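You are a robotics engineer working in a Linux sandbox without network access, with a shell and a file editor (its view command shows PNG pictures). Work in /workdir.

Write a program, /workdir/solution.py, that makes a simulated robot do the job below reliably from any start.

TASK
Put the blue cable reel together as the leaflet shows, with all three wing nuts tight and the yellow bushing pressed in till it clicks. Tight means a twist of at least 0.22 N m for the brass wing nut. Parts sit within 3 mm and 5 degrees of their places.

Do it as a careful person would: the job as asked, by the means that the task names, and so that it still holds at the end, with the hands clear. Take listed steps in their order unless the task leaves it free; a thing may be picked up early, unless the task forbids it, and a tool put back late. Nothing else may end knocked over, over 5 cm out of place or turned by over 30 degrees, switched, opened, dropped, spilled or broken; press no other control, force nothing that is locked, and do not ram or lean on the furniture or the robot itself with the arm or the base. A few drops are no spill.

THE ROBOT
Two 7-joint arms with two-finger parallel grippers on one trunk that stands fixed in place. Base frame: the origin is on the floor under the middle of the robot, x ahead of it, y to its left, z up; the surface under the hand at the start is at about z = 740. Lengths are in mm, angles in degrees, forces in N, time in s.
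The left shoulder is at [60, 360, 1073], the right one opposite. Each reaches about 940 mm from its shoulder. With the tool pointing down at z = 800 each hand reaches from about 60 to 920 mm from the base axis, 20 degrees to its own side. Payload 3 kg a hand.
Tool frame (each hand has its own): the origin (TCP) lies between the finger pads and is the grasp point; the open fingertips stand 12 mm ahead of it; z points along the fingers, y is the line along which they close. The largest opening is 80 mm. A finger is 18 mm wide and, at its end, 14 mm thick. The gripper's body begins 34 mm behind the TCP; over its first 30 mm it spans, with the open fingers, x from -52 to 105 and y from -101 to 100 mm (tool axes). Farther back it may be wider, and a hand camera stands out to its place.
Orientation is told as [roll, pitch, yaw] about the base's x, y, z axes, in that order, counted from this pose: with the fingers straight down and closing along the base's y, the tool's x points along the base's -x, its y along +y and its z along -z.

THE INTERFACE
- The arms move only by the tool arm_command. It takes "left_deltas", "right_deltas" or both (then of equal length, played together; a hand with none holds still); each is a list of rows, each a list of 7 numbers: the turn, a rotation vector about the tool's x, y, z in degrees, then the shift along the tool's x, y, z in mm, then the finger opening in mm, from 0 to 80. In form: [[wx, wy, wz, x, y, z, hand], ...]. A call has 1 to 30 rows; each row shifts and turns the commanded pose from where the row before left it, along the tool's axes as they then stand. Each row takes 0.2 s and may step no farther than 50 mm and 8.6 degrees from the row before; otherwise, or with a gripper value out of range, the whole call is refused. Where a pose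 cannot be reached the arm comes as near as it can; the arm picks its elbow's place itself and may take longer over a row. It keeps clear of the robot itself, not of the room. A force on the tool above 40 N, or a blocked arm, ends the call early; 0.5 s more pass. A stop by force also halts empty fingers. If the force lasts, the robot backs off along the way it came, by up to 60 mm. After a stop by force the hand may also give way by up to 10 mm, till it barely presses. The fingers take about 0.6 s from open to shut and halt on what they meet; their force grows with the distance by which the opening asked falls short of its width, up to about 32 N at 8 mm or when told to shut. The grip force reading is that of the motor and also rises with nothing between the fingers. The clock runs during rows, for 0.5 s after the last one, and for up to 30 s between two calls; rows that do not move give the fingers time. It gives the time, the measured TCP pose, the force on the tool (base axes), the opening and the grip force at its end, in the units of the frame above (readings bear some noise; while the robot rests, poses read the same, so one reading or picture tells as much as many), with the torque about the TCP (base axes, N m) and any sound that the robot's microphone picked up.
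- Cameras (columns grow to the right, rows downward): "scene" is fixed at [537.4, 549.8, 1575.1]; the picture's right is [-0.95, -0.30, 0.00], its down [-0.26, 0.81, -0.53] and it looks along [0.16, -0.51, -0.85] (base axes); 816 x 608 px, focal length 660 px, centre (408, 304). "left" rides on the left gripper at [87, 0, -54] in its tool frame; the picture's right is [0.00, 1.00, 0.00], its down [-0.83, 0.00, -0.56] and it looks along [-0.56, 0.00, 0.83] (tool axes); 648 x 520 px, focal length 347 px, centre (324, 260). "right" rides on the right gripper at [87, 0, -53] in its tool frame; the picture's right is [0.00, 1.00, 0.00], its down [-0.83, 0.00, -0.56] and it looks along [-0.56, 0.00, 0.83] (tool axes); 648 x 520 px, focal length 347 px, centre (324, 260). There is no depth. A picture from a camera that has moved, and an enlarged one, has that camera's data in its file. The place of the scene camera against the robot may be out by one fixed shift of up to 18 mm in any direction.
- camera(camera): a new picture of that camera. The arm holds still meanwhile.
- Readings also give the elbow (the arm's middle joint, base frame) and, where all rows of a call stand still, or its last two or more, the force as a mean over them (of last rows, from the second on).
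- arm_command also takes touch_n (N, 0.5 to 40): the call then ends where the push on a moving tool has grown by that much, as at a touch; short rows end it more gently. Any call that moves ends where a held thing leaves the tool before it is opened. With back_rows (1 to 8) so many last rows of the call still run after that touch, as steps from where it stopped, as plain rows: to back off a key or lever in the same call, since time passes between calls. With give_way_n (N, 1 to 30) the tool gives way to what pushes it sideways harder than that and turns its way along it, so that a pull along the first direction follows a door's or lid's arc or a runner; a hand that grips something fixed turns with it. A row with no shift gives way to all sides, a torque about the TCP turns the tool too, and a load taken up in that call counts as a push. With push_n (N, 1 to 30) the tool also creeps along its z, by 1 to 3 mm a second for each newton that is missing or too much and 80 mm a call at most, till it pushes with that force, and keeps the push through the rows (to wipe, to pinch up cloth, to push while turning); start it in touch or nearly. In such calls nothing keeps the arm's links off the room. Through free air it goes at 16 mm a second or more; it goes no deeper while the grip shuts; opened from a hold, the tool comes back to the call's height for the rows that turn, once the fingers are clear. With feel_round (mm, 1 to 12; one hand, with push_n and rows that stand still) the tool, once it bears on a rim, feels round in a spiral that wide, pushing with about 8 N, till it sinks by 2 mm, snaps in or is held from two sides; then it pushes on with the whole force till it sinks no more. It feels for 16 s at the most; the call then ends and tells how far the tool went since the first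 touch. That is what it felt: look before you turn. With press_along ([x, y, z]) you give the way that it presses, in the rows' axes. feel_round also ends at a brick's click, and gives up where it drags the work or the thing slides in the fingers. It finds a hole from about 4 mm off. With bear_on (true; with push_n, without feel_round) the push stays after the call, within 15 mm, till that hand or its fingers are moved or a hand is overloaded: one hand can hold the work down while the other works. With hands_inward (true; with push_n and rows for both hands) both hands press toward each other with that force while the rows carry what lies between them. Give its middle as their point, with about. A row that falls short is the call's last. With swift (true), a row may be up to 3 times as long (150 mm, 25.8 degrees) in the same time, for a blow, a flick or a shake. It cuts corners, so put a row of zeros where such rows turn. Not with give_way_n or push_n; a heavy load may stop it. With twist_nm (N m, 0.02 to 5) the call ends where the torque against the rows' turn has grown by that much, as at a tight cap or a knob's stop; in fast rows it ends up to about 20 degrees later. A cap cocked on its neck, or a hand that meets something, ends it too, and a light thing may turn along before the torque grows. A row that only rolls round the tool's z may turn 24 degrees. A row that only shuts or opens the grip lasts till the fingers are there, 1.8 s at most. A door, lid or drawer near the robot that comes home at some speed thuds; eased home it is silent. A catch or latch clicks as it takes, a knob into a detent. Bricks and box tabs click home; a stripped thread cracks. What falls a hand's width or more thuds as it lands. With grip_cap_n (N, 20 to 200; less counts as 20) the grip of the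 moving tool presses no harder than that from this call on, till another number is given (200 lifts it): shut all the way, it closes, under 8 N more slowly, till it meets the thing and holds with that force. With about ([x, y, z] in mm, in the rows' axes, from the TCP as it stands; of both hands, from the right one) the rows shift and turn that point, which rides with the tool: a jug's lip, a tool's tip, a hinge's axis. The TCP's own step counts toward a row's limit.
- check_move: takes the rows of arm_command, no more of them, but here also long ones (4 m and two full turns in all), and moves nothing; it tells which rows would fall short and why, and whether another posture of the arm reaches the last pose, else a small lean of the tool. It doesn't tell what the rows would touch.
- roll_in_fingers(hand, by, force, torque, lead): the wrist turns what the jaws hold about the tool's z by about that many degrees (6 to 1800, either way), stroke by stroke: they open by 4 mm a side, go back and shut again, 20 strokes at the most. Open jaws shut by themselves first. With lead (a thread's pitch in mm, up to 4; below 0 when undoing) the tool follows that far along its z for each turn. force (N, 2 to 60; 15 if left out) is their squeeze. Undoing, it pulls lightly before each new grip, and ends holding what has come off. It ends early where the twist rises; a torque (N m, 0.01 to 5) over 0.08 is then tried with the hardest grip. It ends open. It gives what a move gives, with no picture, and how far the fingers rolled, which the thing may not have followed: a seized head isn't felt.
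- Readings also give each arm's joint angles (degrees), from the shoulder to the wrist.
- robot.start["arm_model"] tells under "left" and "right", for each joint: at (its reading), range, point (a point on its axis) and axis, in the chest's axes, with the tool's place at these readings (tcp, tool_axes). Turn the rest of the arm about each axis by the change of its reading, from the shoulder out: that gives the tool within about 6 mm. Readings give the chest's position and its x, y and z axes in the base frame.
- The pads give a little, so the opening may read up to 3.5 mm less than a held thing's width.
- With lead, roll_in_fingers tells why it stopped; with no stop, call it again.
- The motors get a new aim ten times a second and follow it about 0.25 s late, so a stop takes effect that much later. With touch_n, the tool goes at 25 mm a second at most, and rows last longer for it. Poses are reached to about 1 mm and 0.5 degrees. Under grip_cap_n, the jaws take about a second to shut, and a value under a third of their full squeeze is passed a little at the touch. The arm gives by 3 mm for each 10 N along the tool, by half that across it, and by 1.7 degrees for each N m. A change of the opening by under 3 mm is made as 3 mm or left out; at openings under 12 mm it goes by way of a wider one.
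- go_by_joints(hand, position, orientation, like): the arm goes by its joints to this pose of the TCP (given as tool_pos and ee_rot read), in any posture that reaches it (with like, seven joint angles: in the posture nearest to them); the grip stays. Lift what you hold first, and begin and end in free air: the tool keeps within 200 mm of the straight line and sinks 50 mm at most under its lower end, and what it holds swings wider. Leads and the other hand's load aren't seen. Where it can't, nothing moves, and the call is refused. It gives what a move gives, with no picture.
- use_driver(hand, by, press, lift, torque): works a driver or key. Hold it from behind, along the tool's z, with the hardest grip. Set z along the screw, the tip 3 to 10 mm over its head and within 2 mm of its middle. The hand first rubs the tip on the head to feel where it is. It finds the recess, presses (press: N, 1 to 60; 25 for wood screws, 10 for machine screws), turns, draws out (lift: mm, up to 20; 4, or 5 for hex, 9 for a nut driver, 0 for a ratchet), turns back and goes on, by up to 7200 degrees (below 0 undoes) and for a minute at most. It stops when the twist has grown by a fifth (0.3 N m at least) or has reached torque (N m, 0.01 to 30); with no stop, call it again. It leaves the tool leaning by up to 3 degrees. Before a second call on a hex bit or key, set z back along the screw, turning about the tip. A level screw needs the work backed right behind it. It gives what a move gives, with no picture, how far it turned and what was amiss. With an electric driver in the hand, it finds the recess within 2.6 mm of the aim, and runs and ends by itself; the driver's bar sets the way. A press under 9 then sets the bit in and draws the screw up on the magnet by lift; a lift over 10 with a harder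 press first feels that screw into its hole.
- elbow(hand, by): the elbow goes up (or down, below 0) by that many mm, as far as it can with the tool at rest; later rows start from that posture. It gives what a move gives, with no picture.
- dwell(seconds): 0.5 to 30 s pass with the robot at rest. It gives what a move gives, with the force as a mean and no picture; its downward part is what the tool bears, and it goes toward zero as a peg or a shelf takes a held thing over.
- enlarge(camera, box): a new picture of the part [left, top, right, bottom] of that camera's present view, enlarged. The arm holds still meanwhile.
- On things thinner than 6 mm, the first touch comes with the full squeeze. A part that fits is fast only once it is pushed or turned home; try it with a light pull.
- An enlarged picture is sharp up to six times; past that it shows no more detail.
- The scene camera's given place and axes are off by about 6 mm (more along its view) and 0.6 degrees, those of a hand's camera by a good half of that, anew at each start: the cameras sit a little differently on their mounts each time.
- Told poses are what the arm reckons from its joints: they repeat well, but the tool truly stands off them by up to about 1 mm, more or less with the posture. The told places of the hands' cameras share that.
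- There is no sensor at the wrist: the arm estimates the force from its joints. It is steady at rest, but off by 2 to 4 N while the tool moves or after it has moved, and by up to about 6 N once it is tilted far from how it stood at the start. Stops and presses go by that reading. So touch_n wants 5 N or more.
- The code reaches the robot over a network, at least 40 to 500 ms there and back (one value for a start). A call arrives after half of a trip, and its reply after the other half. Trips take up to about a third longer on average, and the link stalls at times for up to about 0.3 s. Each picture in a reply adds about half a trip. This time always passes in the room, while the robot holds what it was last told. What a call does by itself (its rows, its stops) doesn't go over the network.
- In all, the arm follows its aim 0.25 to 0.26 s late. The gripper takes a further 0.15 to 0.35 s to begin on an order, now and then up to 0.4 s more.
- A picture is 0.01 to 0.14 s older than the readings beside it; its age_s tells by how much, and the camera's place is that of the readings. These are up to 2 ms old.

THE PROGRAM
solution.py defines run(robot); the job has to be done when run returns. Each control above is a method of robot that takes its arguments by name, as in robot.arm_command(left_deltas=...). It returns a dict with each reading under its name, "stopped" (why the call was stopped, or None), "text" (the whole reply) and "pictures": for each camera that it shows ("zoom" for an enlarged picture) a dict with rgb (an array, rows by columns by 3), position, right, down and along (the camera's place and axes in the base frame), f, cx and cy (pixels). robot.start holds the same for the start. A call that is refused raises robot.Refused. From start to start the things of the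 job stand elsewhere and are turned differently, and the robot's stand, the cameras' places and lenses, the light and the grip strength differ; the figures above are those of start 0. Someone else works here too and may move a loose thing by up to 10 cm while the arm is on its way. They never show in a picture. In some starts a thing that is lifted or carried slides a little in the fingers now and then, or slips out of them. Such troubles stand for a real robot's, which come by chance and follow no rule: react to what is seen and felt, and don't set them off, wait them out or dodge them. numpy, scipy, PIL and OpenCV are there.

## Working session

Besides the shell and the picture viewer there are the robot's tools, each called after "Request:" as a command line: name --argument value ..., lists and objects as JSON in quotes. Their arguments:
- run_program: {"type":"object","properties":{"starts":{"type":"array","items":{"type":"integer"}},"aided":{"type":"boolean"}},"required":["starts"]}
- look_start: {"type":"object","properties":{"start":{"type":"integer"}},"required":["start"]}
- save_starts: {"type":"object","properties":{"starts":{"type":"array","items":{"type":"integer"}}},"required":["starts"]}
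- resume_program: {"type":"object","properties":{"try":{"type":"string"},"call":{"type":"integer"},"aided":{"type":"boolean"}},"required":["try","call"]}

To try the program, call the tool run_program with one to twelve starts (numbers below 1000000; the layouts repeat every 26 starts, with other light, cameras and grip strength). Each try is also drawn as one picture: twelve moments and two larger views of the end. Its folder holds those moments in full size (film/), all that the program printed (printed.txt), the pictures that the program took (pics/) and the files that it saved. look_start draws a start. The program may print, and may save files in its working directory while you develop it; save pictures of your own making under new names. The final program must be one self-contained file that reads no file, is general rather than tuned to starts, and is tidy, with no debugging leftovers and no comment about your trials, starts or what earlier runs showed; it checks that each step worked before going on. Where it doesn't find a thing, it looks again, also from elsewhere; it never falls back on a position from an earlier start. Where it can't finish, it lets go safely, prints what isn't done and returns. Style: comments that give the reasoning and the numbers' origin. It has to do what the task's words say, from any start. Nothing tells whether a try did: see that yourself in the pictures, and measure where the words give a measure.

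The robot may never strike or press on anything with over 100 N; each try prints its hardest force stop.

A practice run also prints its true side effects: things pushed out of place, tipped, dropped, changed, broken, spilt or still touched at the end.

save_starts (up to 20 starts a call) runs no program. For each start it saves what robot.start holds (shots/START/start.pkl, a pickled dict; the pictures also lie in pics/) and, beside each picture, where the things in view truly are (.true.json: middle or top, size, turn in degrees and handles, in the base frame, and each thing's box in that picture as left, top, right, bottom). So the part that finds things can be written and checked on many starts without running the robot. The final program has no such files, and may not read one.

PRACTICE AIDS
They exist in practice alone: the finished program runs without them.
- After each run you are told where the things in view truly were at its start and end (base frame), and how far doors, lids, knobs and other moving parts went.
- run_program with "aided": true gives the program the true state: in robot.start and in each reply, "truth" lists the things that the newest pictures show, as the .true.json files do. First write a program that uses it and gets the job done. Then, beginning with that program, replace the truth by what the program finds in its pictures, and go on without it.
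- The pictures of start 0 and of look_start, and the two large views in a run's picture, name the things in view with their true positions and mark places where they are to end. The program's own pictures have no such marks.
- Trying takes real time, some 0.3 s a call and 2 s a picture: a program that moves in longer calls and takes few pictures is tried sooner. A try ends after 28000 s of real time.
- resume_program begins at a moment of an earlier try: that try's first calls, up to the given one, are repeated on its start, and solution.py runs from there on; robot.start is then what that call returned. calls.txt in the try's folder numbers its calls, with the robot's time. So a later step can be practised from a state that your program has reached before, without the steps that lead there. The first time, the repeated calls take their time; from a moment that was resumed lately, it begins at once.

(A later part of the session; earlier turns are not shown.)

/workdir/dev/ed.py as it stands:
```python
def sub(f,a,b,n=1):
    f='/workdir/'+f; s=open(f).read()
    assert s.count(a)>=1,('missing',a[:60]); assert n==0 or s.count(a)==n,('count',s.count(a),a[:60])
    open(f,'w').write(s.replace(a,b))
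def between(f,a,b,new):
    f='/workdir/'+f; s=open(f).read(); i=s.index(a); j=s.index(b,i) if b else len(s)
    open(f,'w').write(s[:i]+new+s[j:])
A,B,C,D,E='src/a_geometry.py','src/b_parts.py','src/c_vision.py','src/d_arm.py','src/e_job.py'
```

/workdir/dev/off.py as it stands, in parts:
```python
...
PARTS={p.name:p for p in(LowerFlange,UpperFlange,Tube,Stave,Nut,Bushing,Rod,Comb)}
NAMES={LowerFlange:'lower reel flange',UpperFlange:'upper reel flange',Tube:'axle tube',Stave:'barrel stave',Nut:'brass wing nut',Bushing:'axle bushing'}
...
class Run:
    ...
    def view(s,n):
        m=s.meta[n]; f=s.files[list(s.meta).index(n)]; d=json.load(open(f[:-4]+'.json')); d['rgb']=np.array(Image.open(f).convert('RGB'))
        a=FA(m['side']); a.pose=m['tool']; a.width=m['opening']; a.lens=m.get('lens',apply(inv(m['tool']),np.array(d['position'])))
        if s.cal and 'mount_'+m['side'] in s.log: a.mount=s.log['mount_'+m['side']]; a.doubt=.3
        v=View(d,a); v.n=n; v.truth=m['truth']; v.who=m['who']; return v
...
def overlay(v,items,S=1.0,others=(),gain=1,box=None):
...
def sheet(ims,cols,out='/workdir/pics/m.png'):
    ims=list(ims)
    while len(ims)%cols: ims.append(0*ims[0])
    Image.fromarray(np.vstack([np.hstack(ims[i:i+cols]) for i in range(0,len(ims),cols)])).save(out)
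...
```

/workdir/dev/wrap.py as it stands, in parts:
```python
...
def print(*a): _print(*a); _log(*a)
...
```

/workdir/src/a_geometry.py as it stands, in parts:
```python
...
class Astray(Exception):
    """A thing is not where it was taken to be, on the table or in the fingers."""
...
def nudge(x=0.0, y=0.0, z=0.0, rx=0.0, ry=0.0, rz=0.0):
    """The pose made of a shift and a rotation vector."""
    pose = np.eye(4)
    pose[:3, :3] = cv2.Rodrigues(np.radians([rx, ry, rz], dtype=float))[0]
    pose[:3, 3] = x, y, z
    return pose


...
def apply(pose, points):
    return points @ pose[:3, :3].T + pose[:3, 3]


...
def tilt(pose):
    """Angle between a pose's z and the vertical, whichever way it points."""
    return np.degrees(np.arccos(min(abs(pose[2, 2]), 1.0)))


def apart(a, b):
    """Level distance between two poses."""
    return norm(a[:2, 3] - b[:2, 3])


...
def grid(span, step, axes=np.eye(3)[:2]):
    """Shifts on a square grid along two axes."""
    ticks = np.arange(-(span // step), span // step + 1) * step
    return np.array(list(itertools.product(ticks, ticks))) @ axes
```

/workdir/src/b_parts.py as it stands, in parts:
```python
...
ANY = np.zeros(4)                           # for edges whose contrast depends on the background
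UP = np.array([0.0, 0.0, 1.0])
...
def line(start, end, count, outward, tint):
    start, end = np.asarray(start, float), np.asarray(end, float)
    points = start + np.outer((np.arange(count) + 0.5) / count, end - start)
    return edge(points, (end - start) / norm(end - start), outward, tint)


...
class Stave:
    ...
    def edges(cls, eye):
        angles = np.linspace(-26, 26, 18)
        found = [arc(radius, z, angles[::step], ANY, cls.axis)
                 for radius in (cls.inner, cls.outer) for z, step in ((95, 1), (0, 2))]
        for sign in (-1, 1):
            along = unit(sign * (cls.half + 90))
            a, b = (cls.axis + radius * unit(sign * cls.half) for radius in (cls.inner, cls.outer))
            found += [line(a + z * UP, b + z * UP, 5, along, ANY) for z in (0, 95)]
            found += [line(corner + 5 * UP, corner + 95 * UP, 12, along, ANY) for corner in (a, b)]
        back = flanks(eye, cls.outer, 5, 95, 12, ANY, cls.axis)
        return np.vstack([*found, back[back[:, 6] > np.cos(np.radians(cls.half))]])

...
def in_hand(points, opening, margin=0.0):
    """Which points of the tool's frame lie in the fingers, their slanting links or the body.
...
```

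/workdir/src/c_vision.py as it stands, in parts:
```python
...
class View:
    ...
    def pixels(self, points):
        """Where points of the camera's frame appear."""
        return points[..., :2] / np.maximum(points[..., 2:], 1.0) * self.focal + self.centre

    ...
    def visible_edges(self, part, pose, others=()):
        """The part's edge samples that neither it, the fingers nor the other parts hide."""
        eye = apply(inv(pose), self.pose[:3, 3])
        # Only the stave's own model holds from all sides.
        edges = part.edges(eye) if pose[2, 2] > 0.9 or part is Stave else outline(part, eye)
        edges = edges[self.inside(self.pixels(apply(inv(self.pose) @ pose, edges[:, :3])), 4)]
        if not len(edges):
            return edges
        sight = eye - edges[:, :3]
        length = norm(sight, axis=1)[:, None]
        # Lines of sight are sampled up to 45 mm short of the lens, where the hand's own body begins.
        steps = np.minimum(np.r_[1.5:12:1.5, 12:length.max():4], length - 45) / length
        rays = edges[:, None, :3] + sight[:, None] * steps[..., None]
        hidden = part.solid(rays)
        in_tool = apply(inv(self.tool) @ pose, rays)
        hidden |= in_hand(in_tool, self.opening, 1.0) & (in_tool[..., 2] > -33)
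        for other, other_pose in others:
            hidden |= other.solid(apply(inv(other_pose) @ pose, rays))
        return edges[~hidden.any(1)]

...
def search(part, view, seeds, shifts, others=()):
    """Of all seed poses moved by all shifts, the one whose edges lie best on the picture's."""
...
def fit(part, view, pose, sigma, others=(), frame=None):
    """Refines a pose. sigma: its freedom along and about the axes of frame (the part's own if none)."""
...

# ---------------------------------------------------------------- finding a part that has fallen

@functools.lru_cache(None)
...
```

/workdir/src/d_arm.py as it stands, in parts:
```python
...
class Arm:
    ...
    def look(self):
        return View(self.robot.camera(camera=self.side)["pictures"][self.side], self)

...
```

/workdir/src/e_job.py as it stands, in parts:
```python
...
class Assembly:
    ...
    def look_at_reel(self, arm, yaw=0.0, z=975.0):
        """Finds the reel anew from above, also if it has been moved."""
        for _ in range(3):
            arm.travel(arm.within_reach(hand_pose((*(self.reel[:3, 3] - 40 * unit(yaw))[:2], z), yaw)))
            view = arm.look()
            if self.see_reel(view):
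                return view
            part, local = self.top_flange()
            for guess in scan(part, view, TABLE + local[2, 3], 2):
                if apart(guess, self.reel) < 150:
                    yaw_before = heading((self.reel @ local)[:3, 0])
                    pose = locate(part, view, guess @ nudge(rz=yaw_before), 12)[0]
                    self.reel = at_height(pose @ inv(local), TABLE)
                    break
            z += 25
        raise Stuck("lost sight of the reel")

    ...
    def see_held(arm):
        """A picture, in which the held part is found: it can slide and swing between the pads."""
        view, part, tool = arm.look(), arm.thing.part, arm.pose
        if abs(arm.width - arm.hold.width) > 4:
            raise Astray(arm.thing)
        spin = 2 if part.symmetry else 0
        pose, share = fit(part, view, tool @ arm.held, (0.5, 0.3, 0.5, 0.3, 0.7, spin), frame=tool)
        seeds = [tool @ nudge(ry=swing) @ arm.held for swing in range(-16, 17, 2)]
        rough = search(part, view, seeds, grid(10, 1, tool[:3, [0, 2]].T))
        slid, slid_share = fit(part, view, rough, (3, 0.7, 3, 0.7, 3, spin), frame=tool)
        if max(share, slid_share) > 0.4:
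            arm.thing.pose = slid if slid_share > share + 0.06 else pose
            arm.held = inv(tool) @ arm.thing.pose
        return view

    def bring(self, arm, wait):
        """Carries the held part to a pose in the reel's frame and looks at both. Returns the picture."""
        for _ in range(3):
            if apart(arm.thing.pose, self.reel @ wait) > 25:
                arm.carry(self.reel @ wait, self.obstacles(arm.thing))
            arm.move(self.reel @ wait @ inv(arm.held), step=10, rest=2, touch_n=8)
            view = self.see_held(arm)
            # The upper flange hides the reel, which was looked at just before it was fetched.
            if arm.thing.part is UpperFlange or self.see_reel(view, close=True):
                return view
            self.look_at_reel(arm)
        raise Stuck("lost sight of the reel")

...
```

```bash
cd /workdir && awk '/== STATE 127/,/== STATE 179/' runs/040_start5/log.txt | grep -vE "is_seated.* 0\.[6-9]|is_seated.* 1\.00|look_round|^      all" | cut -c1-215 | head -60
```

```text
== STATE 127 fit_stave
    HOLD left stave cost 198 w7 lean 10 -> 10 [748.8  65.  748. ] y56.5 t0.0
130 l grip<take [883.  318.8 928.7] y-134.2 l9.8 f [-0.7 -0.9 -0.2] m0.01 w 29.5 g 0.1 q7 -122 t254 r269 
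131 l grip<take [882.8 318.9 877.5] y-134.1 l9.8 f [ 0.7  0.2 -0.8] m0.08 w 29.5 g 0.1 q7 -121 t255 r270 
    fit locate<grip stave [132] 0.91 [896.3 327.3 747.9] y-33.7 t0.0 ERR [0.  0.5 0.4] y0.3 truetilt 0 
133 l grip<take [884.5 316.5 864.9] y-133.2 l10.3 f [ 0.9 -0.7 -0.4] m0.17 w 29.5 g 0.0 q7 -119 t257 r271 
134 l grip<take [888.6 316.8 840.2] y-133.3 l10.2 f [ 1.1 -1.3 -0.8] m0.07 w 29.5 g 0.1 q7 -120 t259 r272 
135 l grip<take [888.  317.1 840.7] y-133.3 l9.7 f [-1.4  0.6  0.6] m0.11 w 7.0 g 32.0 q7 -121 t260 r274 
136 l grip<take [888.3 316.7 846.1] y-133.3 l9.7 f [-0.2 -0.3  0.2] m0.16 w 7.0 g 31.8 q7 -121 t262 r276 
137 l carry<bring [770.3  73.3 863.3] y-43.6 l7.8 f [ 1.4 -2.   1.7] m0.07 w 7.0 g 32.5 q7 -15 t267 r284 
138 l bring<insert [770.5  73.7 858.4] y-43.6 l7.6 f [1.1 0.2 0.8] m0.03 w 7.0 g 31.9 q7 -15 t269 r286 
    fit see_held<bring stave [139] 0.68 [760.  82. 766.] y54.9 t0.5 ERR [ 0.2  0.8 -0.5] y-1.1 truetilt 1 inhand [ 1.  -1.6 93.3] [0.4 0.5 1.6]
    fit see_held<bring stave [139] 0.90 [760.5  80.8 762.1] y56.5 t0.8 ERR [ 1.1 -0.5 -4.3] y0.5 truetilt 1 inhand [-0.7 -2.1 97. ] [ 0.8 -1.2 -0. ]
    fit see_reel<bring lower flange [139] 0.99 [709.4   5.3 740.3] y-153.5 t0.0 ERR [0.4 0.3 0.3] y-0.5 truetilt 0 
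140 l lower<insert [756.3  57.8 859.9] y-43.6 l7.0 f [ 0.4 -1.3  0.6] m-0.03 w 7.0 g 31.5 q7 -13 t271 r290 
141 l lower<insert [757.9  57.7 856.8] y-43.5 l7.0 f [ 1.4 -1.3  0.5] m-0.05 w 7.0 g 32.1 q7 -13 t272 r291 
142 l lower<insert [757.3  57.1 840.9] y-43.5 l7.0 f [ 0.5 -0.7  0.8] m0.09 w 7.0 g 32.2 q7 -13 t274 r294 
143 l insert<fit_stave [757.1  57.4 861.3] y-43.5 l7.0 f [ 1.2 -0.5 -1. ] m0.07 w 7.0 g 32.0 q7 -13 t276 r296 
144 l bring<insert [768.5  74.2 861.6] y-43.5 l7.0 f [0.  0.  2.1] m-0.03 w 7.0 g 32.3 q7 -15 t278 r299 
    fit see_held<bring stave [145] 0.92 [760.1  80.9 765.3] y56.7 t0.2 ERR [ 0.8 -1.3 -4.2] y0.7 truetilt 1 inhand [-1.1 -2.  96.9] [-0.1 -0.2 -0.2]
    fit see_held<bring stave [145] 0.89 [760.   81.  766.1] y56.4 t0.3 ERR [ 0.7 -1.1 -3.4] y0.4 truetilt 1 inhand [-0.9 -2.  96.1] [-0.1 -0.3  0.1]
    fit see_reel<bring lower flange [145] 0.96 [709.2   5.  740.3] y-153.5 t0.0 ERR [ 0.2 -0.   0.3] y0.5 truetilt 0 
146 l lower<insert [757.4  57.5 861.4] y-43.5 l6.9 f [ 1.6 -1.3  0.9] m-0.03 w 7.0 g 32.2 q7 -13 t280 r302 
147 l lower<insert [757.6  57.7 856.5] y-43.5 l6.9 f [ 1.1  0.  -0.4] m0.01 w 7.0 g 32.4 q7 -13 t282 r304 
148 l lower<insert [757.6  57.5 840.6] y-43.5 l7.0 f [0.8 0.3 2.2] m0.17 w 7.0 g 32.1 q7 -13 t283 r306 
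149 l insert<fit_stave [757.5  57.5 861.2] y-43.5 l6.9 f [ 0.9 -0.1  1.4] m0.05 w 7.0 g 32.4 q7 -13 t285 r309 
150 l bring<insert [768.5  73.7 861.4] y-43.5 l7.4 f [2.1 0.  0. ] m0.12 w 7.0 g 31.7 q7 -15 t287 r311 
    fit see_held<bring stave [151] 0.92 [759.6  81.2 765.2] y56.5 t0.4 ERR [ 0.6 -1.3 -4.3] y0.5 truetilt 0 inhand [-0.8 -1.8 96.8] [-0.1  0.1  0.2]
    fit see_held<bring stave [151] 0.92 [759.5  81.4 766.6] y56.3 t0.1 ERR [ 0.3 -0.9 -2.9] y0.3 truetilt 0 inhand [-0.5 -1.8 95.5] [-0.  -0.2  0.4]
    fit see_reel<bring lower flange [151] 0.97 [709.    5.2 740.1] y-153.5 t0.0 ERR [0.  0.2 0.1] y0.5 truetilt 0 
152 l lower<insert [758.5  58.9 860.8] y-43.5 l7.4 f [1.7 0.6 0.1] m0.05 w 7.0 g 32.1 q7 -13 t289 r314 
153 l lower<insert [758.1  59.  856. ] y-43.5 l6.9 f [ 0.7 -0.4  0.9] m0.12 w 7.0 g 32.2 q7 -13 t290 r315 
154 l lower<insert [757.5  58.4 841. ] y-43.4 l6.7 f [ 2.  -1.7  0. ] m0.16 w 7.0 g 31.9 q7 -13 t292 r318 
155 l insert<fit_stave [757.9  59.4 860.4] y-43.5 l6.9 f [ 1.5 -0.6 -0.7] m0.01 w 7.0 g 32.1 q7 -13 t294 r320 
156 l bring<insert [768.3  74.3 861.2] y-43.5 l7.0 f [ 0.9 -2.  -0.2] m0.00 w 7.0 g 31.7 q7 -15 t295 r323 
    fit see_held<bring stave [157] 0.86 [759.7  80.9 765.1] y56.5 t0.2 ERR [ 0.5 -1.2 -3.4] y0.5 truetilt 1 inhand [-1.  -2.2 96.7] [ 0.2 -0.1  0.1]
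    fit see_held<bring stave [157] 0.90 [759.5  81.  766.8] y56.2 t0.6 ERR [ 0.3 -0.8 -1.7] y0.2 truetilt 1 inhand [-0.6 -2.2 95. ] [ 0.3 -0.4  0.3]
    fit see_reel<bring lower flange [157] 0.97 [708.9   5.5 740.2] y-153.5 t0.0 ERR [-0.1 -0.5  0.2] y-0.5 truetilt 0 
158 l lower<insert [755.6  59.2 861.2] y-43.5 l7.4 f [ 0.6 -0.2  1.4] m0.07 w 7.0 g 32.2 q7 -13 t298 r326 
159 l lower<insert [755.5  59.2 855.9] y-43.5 l7.4 f [0.3 0.3 0.8] m0.11 w 7.0 g 31.7 q7 -13 t299 r327 
160 l lower<insert [756.6  58.3 846.5] y-43.2 l7.2 f [ 2.6 -0.1  0.9] m0.17 w 7.0 g 31.9 q7 -13 t301 r330 stopped in row 5 (left hand): touch; the commanded pose now lies on the row's line, as far along as the tool 
162 l fit_stave<g [680.1  73.  848.7] y20.2 l7.1 f [ 3.2 -1.2  4.5] m-0.08 w 7.0 g 31.7 q7 44 t306 r342 
163 l let_go<fit_stave [680.   73.1 848.7] y20.1 l7.0 f [ 1.8 -0.7  2.1] m0.04 w 19.0 g 0.1 q7 44 t308 r345 
164 l let_go<fit_stave [680.3  72.2 868.9] y20.1 l7.4 f [ 1.7 -0.4  0.8] m-0.03 w 19.0 g 0.0 q7 43 t309 r346 
165 l look_at_reel<check_reel [679.8  72.5 929. ] y20.1 l7.4 f [ 1.4 -0.7  0.6] m0.08 w 19.0 g 0.1 q7 44 t310 r347 
166 l look_at_reel<check_reel [666.7   7.4 974.7] y0.1 l0.1 f [ 0.6 -0.2 -0.2] m-0.10 w 19.0 g 0.0 q7 33 t312 r347 
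    fit locate<see_reel lower flange [167] 0.66 [700.1   3.  739.9] y-93.6 t0.0 ERR [ 1.1  0.  -0.1] y7.4 truetilt 0 
168 l look_at_reel<check_reel [686.3  40.2 974.9] y-70.3 l0.1 f [ 2.4 -0.5  0.6] m-0.04 w 19.0 g 0.0 q7 -36 t315 r350 
    fit locate<see_reel lower flange [169] 0.94 [699.7   2.9 739.9] y-100.5 t0.0 ERR [ 0.7 -0.1 -0.1] y0.5 truetilt 0 
    fit is_seated<check_reel stave [169] 0.33 [676.3  69.6 748.1] y109.9 t0.6 ERR [ 1.4 -2.6 -2.3] y-3.1 truetilt 6 
170 l look_at_reel<check_reel [731.   28.5 975.2] y-140.1 l0.1 f [ 0.6 -0.8  0.5] m0.08 w 19.0 g 0.1 q7 -103 t319 r354 
    fit locate<see_reel lower flange [171] 0.95 [699.8   3.  740.1] y-100.5 t0.0 ERR [0.8 0.  0.1] y0.5 truetilt 0 
    FOUND stave [672.   68.8 750.6] y112.7 t5.9 z2 0.99 xup -0.05 ERR [0.5 0.1 0. ] y-0.3 truetilt 6
== STATE 179 fit_stave
```

```bash
cd /workdir && for r in 040_start5 040_start7 038_start2 037_start1; do echo $r; grep -hE "HOLD.*stave|see_held<bring stave" runs/$r/log.txt | sed -E 's/ +HOLD left stave (cost [0-9]+).*/\n\1:/; s/.*see_held<bring stave \[([0-9]+)\] (\S+) .*ERR (\[[^]]*\]) y(\S+) .*/ \1 \2 \3/' | tr -s ' ' | tr -d '\n' | sed 's/cost/\ncost/g' | cut -c1-260; echo; done
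cat > /tmp/a.py <<'E'
exec(open('/workdir/dev/off.py').read())
R=Run(40,start='5'); ims=[]
for f in [f for f in R.fits if f['views']==[139] and f['part']=='stave']:
    ims.append(overlay(R.view(139),[(Stave,f['T'])],S=1.3,box=(100,60,600,500)))
sheet(ims,2)
E
python3 /tmp/a.py
```

```text
040_start5

cost 0: 73 0.86 [ 0.1 0. -0.5] 73 0.88 [ 0.3 -0.1 -0.8]
cost 0: 95 0.91 [-0.5 -0. 0.3]
cost 0: 117 0.88 [ 0. -0.2 0. ] 117 0.95 [ 0.6 -0.4 -0.7]
cost 198: 139 0.68 [ 0.2 0.8 -0.5] 139 0.90 [ 1.1 -0.5 -4.3] 145 0.92 [ 0.8 -1.3 -4.2] 145 0.89 [ 0.7 -1.1 -3.4] 151 0.92 [ 0.6 -1.3 -4.3] 151 0.92 [ 0.3 -0.9 -2.9] 157 0.86 [ 0.5 -1.2 -3.4] 157 0.90 [ 0.3 -0.8 -1.7]
cost 0: 190 0.88 [ 0.6 -0.4 -0.8] 190 0.95 [-0.5 -0.6 -2.3]
cost 0:
cost 0: 228 0.83 [ 0. 0.1 -0.2] 228 0.85 [ 0.4 -0.1 -0.8]
cost 138: 250 0.70 [-0.3 0.7 -1.2] 250 0.92 [ 0.2 0. -1.8]

040_start7

cost 0: 72 0.76 [-0.4 1. -0.4] 72 0.81 [ 1.6 0.2 -4.3]
cost 0: 94 0.89 [-0.3 0.6 -0.3] 94 0.78 [ 3. -1.2 -6.9] 100 0.85 [0.2 0.5 0.6] 100 0.83 [0.5 0.4 0.2]
cost 0: 122 0.78 [ 0.2 0.9 -0.5] 122 0.81 [ 4.5 -1.8 -9.1]
cost 198: 144 0.57 [ 0.3 0.6 -0.9] 144 0.94 [ 1.1 0.6 -1.1]
cost 0: 166 0.77 [ 0.3 0. -0.1] 166 0.94 [ 2.4 -1.1 -4.3]
cost 0: 200 0.73 [-0.6 0.2 -0.6] 200 0.78 [ 2.4 -2.1 -7.2]
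cost 0: 222 0.77 [-0.5 0.6 -0.2] 222 0.80 [ 2.2 -0.5 -5.1]

038_start2

cost 0: 90 0.86 [-0.6 -0.8 -0.5] 90 0.86 [-0.2 -1.1 -1. ]
cost 0: 112 0.88 [-0.2 -0.4 -0.2] 112 0.94 [ 0.2 -0.6 -0.8]
cost 198: 134 0.78 [ 0.1 -0.2 -0.3]
cost 0: 156 0.82 [ 0.2 -0.7 -0.6] 156 0.91 [ 0.7 -0.9 -1.3]
cost 0: 178 0.85 [-0.4 -0.2 -0.7] 178 0.88 [ 0. -0.4 -1.4]
cost 30: 200 0.81 [-0.6 -0.6 0.3] 200 0.90 [ 0.6 -1.1 -1. ]

037_start1

cost 0: 83 0.82 [-0.5 0.3 0. ] 83 0.94 [ 0.1 0.1 -1. ]
cost 0: 105 0.81 [-0.4 -0.3 -0.5] 105 0.85 [ 0.1 -0.4 -1.3]
cost 0: 127 0.84 [ 0.1 -0.1 -0.3] 127 0.90 [ 0.7 -0.2 -1.2]
cost 0: 149 0.78 [ 0. 0.3 -0. ] 149 0.84 [ 0.6 0.1 -0.9]
cost 0: 171 0.80 [-0.3 0.1 -0.5] 171 0.86 [ 0.2 -0.1 -1.3]
cost 0: 193 0.79 [ 0.3 -0.3 -0.5] 193 0.98 [ 1.1 -0.6 -1.8]
```

View /workdir/pics/m.png

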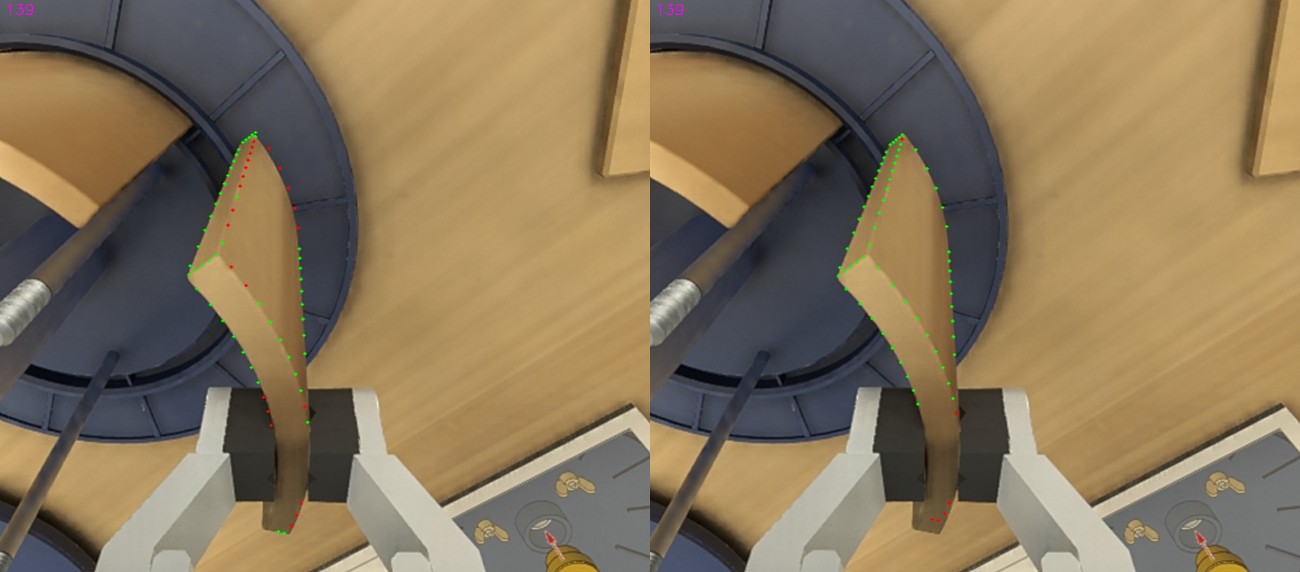

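```bash
cd /workdir && cat > dev/t9.py <<'E'
exec(open('/workdir/dev/off.py').read())
def heldset(names=('stave',),runs=None):
    out=[]
    for d in sorted(glob.glob('/workdir/runs/0[2-9]*_start*')):
        n,s=int(d.split('/')[-1][:3]),d.split('start')[-1]
        if n<22 or (runs and n not in runs): continue
        try: R=Run(n,start=s)
        except Exception: continue
        seen=set()
        for f in R.fits:
            if 'see_held' in f['who'] and f['part'] in names and f['views'][0] not in seen:
                seen.add(f['views'][0]); part=PARTS[f['part']]
                try: v=R.view(f['views'][0])
                except Exception: continue
                ts=[t for t in v.truth if t['name']==NAMES[part]]
                if not ts: continue
                c=apply(f['T0'],np.array([-3.9 if part is Stave else 0,0,part.height/2])); t=min(ts,key=lambda t:norm(c-t['centre']))
                out.append(('%d:%s:%d'%(n,s,v.n),part,v,f['T0'],t))
    return out
def err(part,T,t):
    c=apply(T,np.array([-3.9 if part is Stave else 0,0,part.height/2])); return c-t['centre']
E
cat > /tmp/a.py <<'E'
exec(open('/workdir/dev/t9.py').read())
np.set_printoptions(precision=1)
D=heldset(('stave','axle tube','upper flange','wing nut','bushing'))
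print(collections.Counter(d[1].name for d in D))
for k,part,v,T0,t in D:
    e=err(part,T0,t)
    if norm(e)>2 or t.get('tilt',0)>1: print(k,part.name,e,'tool',e@v.tool[:3,:3],'tilt',t.get('tilt'),round(tilt(T0),1))
E
python3 /tmp/a.py
```

```text
Counter({'stave': 36, 'wing nut': 19, 'upper flange': 11, 'bushing': 11, 'axle tube': 5})
34:4:287 bushing [ 4.4  9.6 -6.9] tool [-11.    0.6   6.2] tilt 3 0.2
37:1:472 bushing [-1.4 -0.2  1. ] tool [ 0.9  1.1 -1. ] tilt 2 0.3
38:2:225 upper flange [0.5 2.1 0.1] tool [-2.1  0.5 -0.1] tilt 0 0.1
40:5:145 stave [ 0.7 -1.1 -4.3] tool [-1.8 -0.4  4.1] tilt 1 0.2
40:5:151 stave [ 0.6 -1.5 -4.4] tool [-2.  -0.7  4.1] tilt 0 0.2
40:5:157 stave [ 0.6 -1.  -3.5] tool [-1.5 -0.4  3.4] tilt 1 0.1
```

```bash
cd /workdir && cat > /tmp/a.py <<'E'
exec(open('/workdir/dev/t9.py').read())
D=heldset(); ims=[]
for k,part,v,T0,t in D:
    if k in('40:7:94','40:7:122','40:7:200','40:7:144','40:5:250','37:1:193','38:2:134','40:5:190'):
        tool=v.tool
        pose,share=fit(part,v,T0,(0.5,0.3,0.5,0.3,0.7,2),frame=tool)
        im=overlay(v,[(Stave,pose)],S=1.5,box=(220,100,440,520)); ims.append(im)
sheet(ims,4)
E
python3 /tmp/a.py
```

```text
(no output)
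```

View /workdir/pics/m.png

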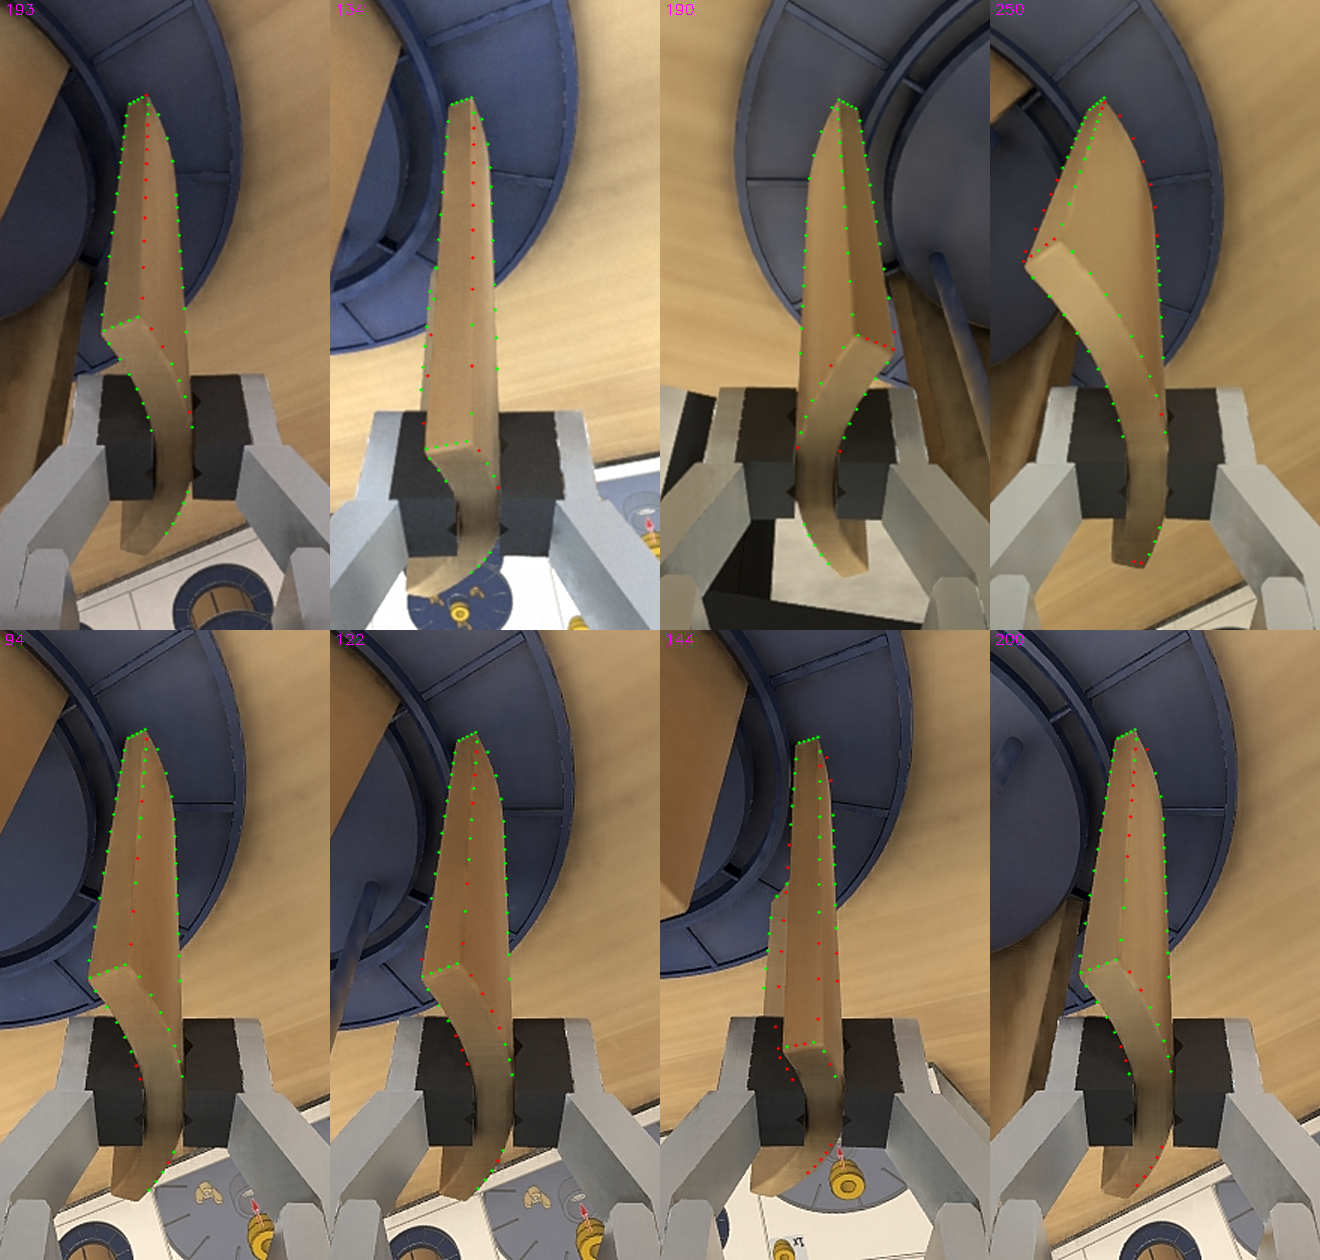

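```bash
cd /workdir && cat > /tmp/a.py <<'E'
exec(open('/workdir/dev/off.py').read())
R=Run(40,start='5'); ims=[]
ops=sorted(R.meta,key=lambda n:abs(R.meta[n]['opening']-56))[:1]+[132]
for n in ops:
    v=R.view(n); S=3; im=cv2.resize(np.uint8(np.clip(v.rgb[...,:3],0,255)),None,fx=S,fy=S,interpolation=cv2.INTER_CUBIC)
    T=inv(v.pose)@v.tool
    for z,c in((13.3,(255,0,0)),(0,(0,255,0)),(-8,(0,0,255))):
        P=np.array([(x,v.opening/2+y,z) for x,y in((-9,0),(9,0),(9,10),(-9,10))])
        cv2.polylines(im,[np.int32((v.pixels(apply(T,P))+.5)*S)],True,c,1,cv2.LINE_AA)
    ims.append(im[320*S:520*S,330*S:550*S]); print(v.opening)
sheet(ims,2)
E
python3 /tmp/a.py
```

```text
55.7
29.5
```

View /workdir/pics/m.png

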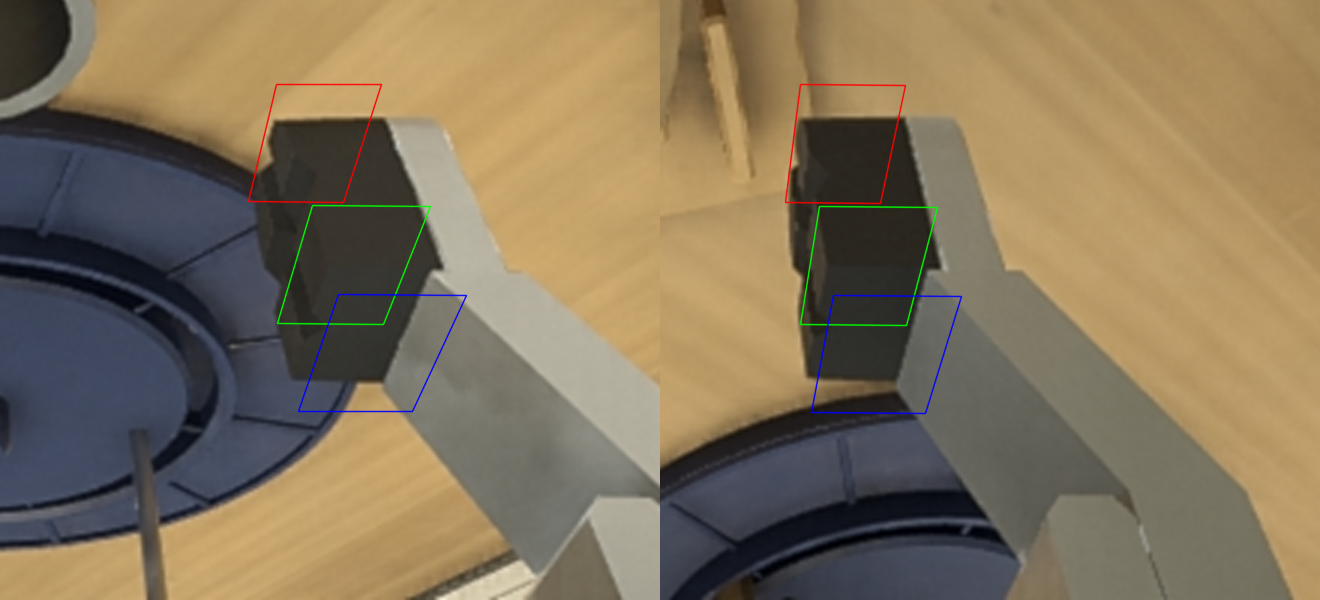

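```bash
cd /workdir && python3 - <<'E'
exec(open('dev/ed.py').read())
sub(C,'''        hidden |= in_hand(in_tool, self.opening, 1.0) & (in_tool[..., 2] > -33)
''','''        # The pads end 5 mm behind the TCP and are 10 mm thick; the camera sees through the gap behind them.
        gap = (in_tool[..., 2] < -6) & (abs(in_tool[..., 1]) < self.opening / 2 + 9)
        hidden |= in_hand(in_tool, self.opening, 1.0) & (in_tool[..., 2] > -33) & ~gap
''')
E
cat > dev/t10.py <<'E'
exec(open('/workdir/dev/t9.py').read())
np.set_printoptions(precision=1)
D=heldset(); 
def old(part,view,tool,held):
    spin = 2 if part.symmetry else 0
    pose, share = fit(part, view, tool @ held, (0.5, 0.3, 0.5, 0.3, 0.7, spin), frame=tool)
    seeds = [tool @ nudge(ry=swing) @ held for swing in range(-16, 17, 2)]
    rough = search(part, view, seeds, grid(10, 1, tool[:3, [0, 2]].T))
    slid, slid_share = fit(part, view, rough, (3, 0.7, 3, 0.7, 3, spin), frame=tool)
    return pose,share,slid,slid_share
for k,part,v,T0,t in D[int(sys.argv[1])::int(sys.argv[2])]:
    a,sa,b,sb=old(part,v,v.tool,inv(v.tool)@T0)
    print(k,'%.2f'%sa,err(part,a,t),'%.2f'%sb,err(part,b,t),'foot diff',(a-b)[:2,3])
E
(python3 dev/t10.py 0 2 > /tmp/o0 & python3 dev/t10.py 1 2 > /tmp/o1; wait); sort -V /tmp/o0 /tmp/o1
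```

```text
26:4:84 0.84 [ 0.2 -1.  -0.8] 0.83 [ 0.2 -1.1 -0.9] foot diff [-0.   0.2]
26:4:105 0.72 [-0.7 -0.3 -0.1] 0.78 [-0.1 -0.6 -0.9] foot diff [-0.3  0.2]
26:4:126 0.83 [-0.3 -0.6 -0.4] 0.83 [-0.2 -0.7 -0.5] foot diff [-0.   0.2]
26:4:147 0.75 [-0.2 -0.3 -0.3] 0.76 [-0.  -0.3 -0.4] foot diff [-0.1  0.1]
26:4:168 0.69 [ 0.2 -0.8  0.1] 0.68 [ 0.3 -0.8  0.1] foot diff [-0.  0.]
26:4:189 0.82 [-0.7 -0.8 -0.4] 0.79 [-0.8 -1.1 -0.6] foot diff [0.  0.2]
37:1:83 0.82 [-0.4  0.3 -0. ] 0.81 [-0.4  0.3 -0.1] foot diff [-0.   0.1]
37:1:105 0.82 [-0.4 -0.3 -0.6] 0.82 [-0.2 -0.3 -0.7] foot diff [-0.1  0.1]
37:1:127 0.82 [ 0.1 -0.1 -0.3] 0.84 [ 0.2 -0.1 -0.3] foot diff [-0.1  0. ]
37:1:149 0.78 [ 0.   0.3 -0. ] 0.81 [ 0.1  0.2 -0.1] foot diff [-0.1  0. ]
37:1:171 0.81 [-0.3  0.1 -0.5] 0.81 [-0.2  0.1 -0.5] foot diff [-0.1  0. ]
37:1:193 0.78 [ 0.3 -0.3 -0.5] 0.80 [ 0.3 -0.3 -0.6] foot diff [-0.1  0. ]
38:2:90 0.86 [-0.6 -0.8 -0.5] 0.88 [-0.6 -0.9 -0.5] foot diff [-0.  0.]
38:2:112 0.83 [-0.2 -0.4 -0.2] 0.83 [-0.2 -0.4 -0.2] foot diff [-0. -0.]
38:2:134 0.82 [ 0.1 -0.2 -0.1] 0.81 [ 0.2 -0.4  0. ] foot diff [0.3 0. ]
38:2:156 0.79 [ 0.2 -0.7 -0.6] 0.81 [ 0.2 -0.7 -0.6] foot diff [-0. -0.]
38:2:178 0.86 [-0.3 -0.2 -0.7] 0.76 [-0.4 -0.2 -0.7] foot diff [0.1 0.1]
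38:2:200 0.84 [-0.6 -0.6  0.2] 0.90 [ 0.2 -0.9 -0.3] foot diff [-0.2  0.1]
40:5:73 0.86 [ 0.2 -0.  -0.6] 0.83 [ 0.2 -0.1 -0.6] foot diff [-0.   0.1]
40:5:95 0.88 [-0.6 -0.   0.4] 0.88 [-0.6  0.   0.5] foot diff [0.1 0. ]
40:5:117 0.87 [-0.  -0.2  0.2] 0.87 [-0.  -0.1  0.2] foot diff [0. 0.]
40:5:139 0.72 [ 0.2  0.8 -0.4] 0.80 [ 0.4  0.5 -0.5] foot diff [-0.1  0.8]
40:5:145 0.87 [ 0.8 -1.3 -4.2] 0.89 [ 1.  -1.5 -5. ] foot diff [-0.1  0.1]
40:5:151 0.88 [ 0.6 -1.3 -4.2] 0.87 [ 0.4 -1.  -3.4] foot diff [ 0.1 -0.1]
40:5:157 0.82 [ 0.5 -1.2 -3.4] 0.83 [ 0.4 -1.2 -3. ] foot diff [0. 0.]
40:5:190 0.83 [ 0.6 -0.4 -0.9] 0.86 [ 0.2 -0.4 -1. ] foot diff [0.1 0.1]
40:5:228 0.82 [ 0.1  0.1 -0.2] 0.86 [ 0.2  0.  -0.3] foot diff [-0.1  0. ]
40:5:250 0.72 [-0.2  0.7 -1.2] 0.89 [ 0.1  0.1 -1.6] foot diff [-0.1  0.9]
40:7:72 0.92 [-0.3  1.2 -0.5] 0.71 [ 1.7 -0.1 -0.5] foot diff [ 0.8 -0.4]
40:7:94 0.90 [-0.1  0.6 -0.6] 0.72 [ 2.5 -0.9 -5.9] foot diff [-1.5  0.7]
40:7:100 0.85 [0.3 0.5 0.4] 0.83 [0.5 0.4 0.3] foot diff [-0.1  0.1]
40:7:122 0.81 [ 0.4  1.  -0.6] 0.74 [ 2.1 -0.5 -0.8] foot diff [ 0.7 -0.3]
40:7:144 0.55 [ 0.3  0.7 -0.9] 0.94 [ 0.9  0.6 -0.9] foot diff [-0.   0.5]
40:7:166 0.83 [ 0.4  0.1 -0.3] 0.70 [ 2.1 -1.3 -0.4] foot diff [ 0.6 -0.3]
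40:7:200 0.79 [-0.4  0.3 -0.6] 0.74 [ 1.3 -1.5 -0.7] foot diff [ 0.6 -0.5]
40:7:222 0.81 [-0.4  0.7 -0.4] 0.77 [ 2.2 -0.5 -5.4] foot diff [-1.3  0.6]
```

```bash
cd /workdir && python3 - <<'E'
exec(open('dev/ed.py').read())
sub(B,'''            found += [line(a + z * UP, b + z * UP, 5, along, ANY) for z in (0, 95)]
''','''            found += [line(a + z * UP, b + z * UP, count, along, ANY) for z, count in ((0, 5), (95, 9))]
''')
sub(C,'''# ---------------------------------------------------------------- finding a part that has fallen
''','''def locate_held(part, view, pose):
    """Finds a part in the fingers, where it may have slid by 10 mm or swung by 16 degrees: its pose and fit."""
    tool, spin = view.tool, 2 if part.symmetry else 0
    kept = fit(part, view, pose, (0.5, 0.3, 0.5, 0.3, 0.7, spin), frame=tool)
    seeds = [tool @ nudge(ry=swing) @ inv(tool) @ pose for swing in range(-16, 17, 2)]
    rough = search(part, view, seeds, grid(10, 1, tool[:3, [0, 2]].T))
    # A shift along the line of sight shows least, so the fit is started at several depths.
    sight = (tool - view.pose)[:3, 3] / norm((tool - view.pose)[:3, 3])
    slid = max((fit(part, view, start, (3, 0.7, 3, 0.7, 3, spin), frame=tool)
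                for start in (kept[0], *[nudge(*depth * sight) @ rough for depth in (0, -3, 3, -6, 6)])), key=lambda result: result[1])
    return slid if slid[1] > kept[1] + 0.06 else kept


# ---------------------------------------------------------------- finding a part that has fallen
''')
between(E,'''        view, part, tool = arm.look(), arm.thing.part, arm.pose''','''    def bring(self''','''        view = arm.look()
        if abs(arm.width - arm.hold.width) > 4:
            raise Astray(arm.thing)
        pose, share = locate_held(arm.thing.part, view, arm.thing.pose)
        if share > 0.4:
            arm.thing.pose, arm.held = pose, inv(arm.pose) @ pose
        return view

''')
E
cat > dev/t10.py <<'E'
exec(open('/workdir/dev/t9.py').read())
np.set_printoptions(precision=1)
D=heldset(sys.argv[3].split(',')); rng=np.random.default_rng(int(sys.argv[1]))
for k,part,v,T0,t in D[int(sys.argv[1])::int(sys.argv[2])]:
    a,sa=locate_held(part,v,T0); out=''
    for j in range(3):
        s=nudge(rng.uniform(-4,4),0,rng.uniform(-7,1),ry=rng.uniform(-8,8))
        b,sb=locate_held(part,v,v.tool@s@inv(v.tool)@T0)
        out+=' | %.2f %.1f %+.1f'%(sb,apart(a,b),(b-a)[2,3])
    print(k,'%.2f'%sa,err(part,a,t),out)
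E
time (python3 dev/t10.py 0 2 stave > /tmp/o0 & python3 dev/t10.py 1 2 stave > /tmp/o1; wait); sort -V /tmp/o0 /tmp/o1
```

```text
26:4:84 0.84 [ 0.2 -1.  -0.8]  | 0.85 0.2 -0.1 | 0.84 0.2 -0.1 | 0.85 0.2 -0.1
26:4:105 0.71 [-0.6 -0.3 -0.1]  | 0.74 0.1 -0.1 | 0.74 0.1 -0.1 | 0.75 0.1 -0.1
26:4:126 0.85 [-0.3 -0.6 -0.4]  | 0.86 0.2 -0.1 | 0.87 0.2 -0.1 | 0.85 0.2 -0.1
26:4:147 0.78 [-0.2 -0.2 -0.3]  | 0.77 0.2 -0.2 | 0.76 0.1 -0.1 | 0.77 0.1 -0.2
26:4:168 0.74 [ 0.1 -0.8  0. ]  | 0.75 0.0 +0.0 | 0.76 0.1 +0.1 | 0.75 0.1 -0.1
26:4:189 0.83 [-0.7 -0.8 -0.4]  | 0.85 0.2 -0.1 | 0.84 0.2 -0.1 | 0.84 0.1 -0.0
37:1:83 0.83 [-0.4  0.3 -0.1]  | 0.86 0.0 -0.1 | 0.86 0.1 -0.1 | 0.87 0.1 -0.0
37:1:105 0.84 [-0.4 -0.3 -0.6]  | 0.84 0.1 -0.1 | 0.84 0.1 -0.1 | 0.84 0.1 -0.1
37:1:127 0.83 [ 0.1 -0.1 -0.3]  | 0.85 1.4 -0.5 | 0.85 0.2 -0.1 | 0.84 0.0 -0.0
37:1:149 0.80 [ 0.   0.3 -0. ]  | 0.83 0.1 -0.1 | 0.83 0.1 -0.1 | 0.83 0.1 -0.1
37:1:171 0.83 [-0.3  0.1 -0.5]  | 0.83 0.1 -0.0 | 0.85 0.5 -0.2 | 0.86 0.7 -0.2
37:1:193 0.87 [ 0.4 -0.2 -0.5]  | 0.82 0.1 -0.1 | 0.88 0.0 -0.0 | 0.83 0.6 -0.3
38:2:90 0.86 [-0.6 -0.8 -0.4]  | 0.93 0.1 -0.0 | 0.90 0.0 -0.0 | 0.88 0.0 -0.0
38:2:112 0.81 [-0.2 -0.4 -0.2]  | 0.84 0.1 +0.0 | 0.84 0.1 +0.0 | 0.85 0.1 -0.0
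38:2:134 0.83 [ 0.  -0.2 -0.1]  | 0.81 0.3 +0.2 | 0.84 0.2 +0.0 | 0.81 0.3 +0.2
38:2:156 0.87 [ 0.2 -0.7 -0.6]  | 0.86 0.1 -0.0 | 0.84 0.0 +0.0 | 0.85 0.0 -0.0
38:2:178 0.89 [-0.3 -0.2 -0.7]  | 0.85 0.9 -0.3 | 0.89 0.1 -0.0 | 0.91 0.1 -0.0
38:2:200 0.91 [-0.2 -0.7 -0.1]  | 0.92 0.0 -0.0 | 0.91 0.1 -0.3 | 0.92 0.1 -0.2
40:5:73 0.87 [ 0.2 -0.  -0.6]  | 0.90 0.1 -0.1 | 0.90 0.1 -0.1 | 0.86 0.1 -0.1
40:5:95 0.89 [-0.6 -0.   0.4]  | 0.89 0.1 +0.0 | 0.89 0.1 +0.0 | 0.89 0.1 +0.0
40:5:117 0.88 [-0.  -0.2  0.2]  | 0.88 0.1 +0.0 | 0.88 0.1 +0.0 | 0.88 0.0 +0.0
40:5:139 0.86 [ 0.3  0.6 -0.5]  | 0.85 0.0 -0.0 | 0.86 0.0 -0.0 | 0.86 0.0 +0.0
40:5:145 0.82 [ 0.8 -1.3 -4.2]  | 0.78 0.6 +3.8 | 0.79 0.6 +3.8 | 0.77 0.6 +3.8
40:5:151 0.82 [ 0.6 -1.3 -4.3]  | 0.84 0.3 +2.1 | 0.83 0.1 +0.8 | 0.85 0.3 +2.1
40:5:157 0.80 [ 0.5 -1.2 -3.5]  | 0.77 0.5 +3.7 | 0.76 0.5 +3.7 | 0.76 0.5 +3.7
40:5:190 0.80 [ 0.5 -0.4 -0.9]  | 0.87 0.3 -0.1 | 0.86 0.2 -0.0 | 0.86 0.2 -0.0
40:5:228 0.83 [ 0.1  0.1 -0.2]  | 0.84 0.0 -0.0 | 0.85 0.2 -0.1 | 0.86 0.1 -0.0
40:5:250 0.84 [-0.2  0.5 -0.2]  | 0.84 0.0 +0.0 | 0.83 0.1 +0.0 | 0.80 0.1 -0.0
40:7:72 0.92 [-0.3  1.2 -0.5]  | 0.73 1.1 +0.2 | 0.76 1.2 +0.3 | 0.89 0.1 -0.0
40:7:94 0.92 [-0.1  0.6 -0.6]  | 0.73 0.8 +0.1 | 0.76 0.6 +0.0 | 0.75 0.8 +0.1
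40:7:100 0.86 [0.3 0.5 0.4]  | 0.86 0.2 -0.1 | 0.86 0.2 -0.1 | 0.86 0.2 -0.1
40:7:122 0.81 [ 0.4  1.  -0.7]  | 0.76 0.6 -0.1 | 0.75 0.6 -0.0 | 0.73 0.7 +0.0
40:7:144 0.95 [ 0.9  0.6 -0.9]  | 0.95 0.0 -0.0 | 0.92 0.1 +0.1 | 0.63 3.0 -0.5
40:7:166 0.83 [ 0.4  0.1 -0.3]  | 0.86 1.0 -0.4 | 0.70 1.1 +0.2 | 0.74 0.5 -0.0
40:7:200 0.80 [-0.4  0.3 -0.6]  | 0.75 0.8 +0.0 | 0.75 0.8 +0.0 | 0.71 1.0 +0.1
40:7:222 0.81 [-0.4  0.7 -0.4]  | 0.76 0.6 -0.1 | 0.75 0.7 -0.0 | 0.75 0.9 +0.1
real	0m12.687s
user	0m24.405s
sys	0m0.790s
```

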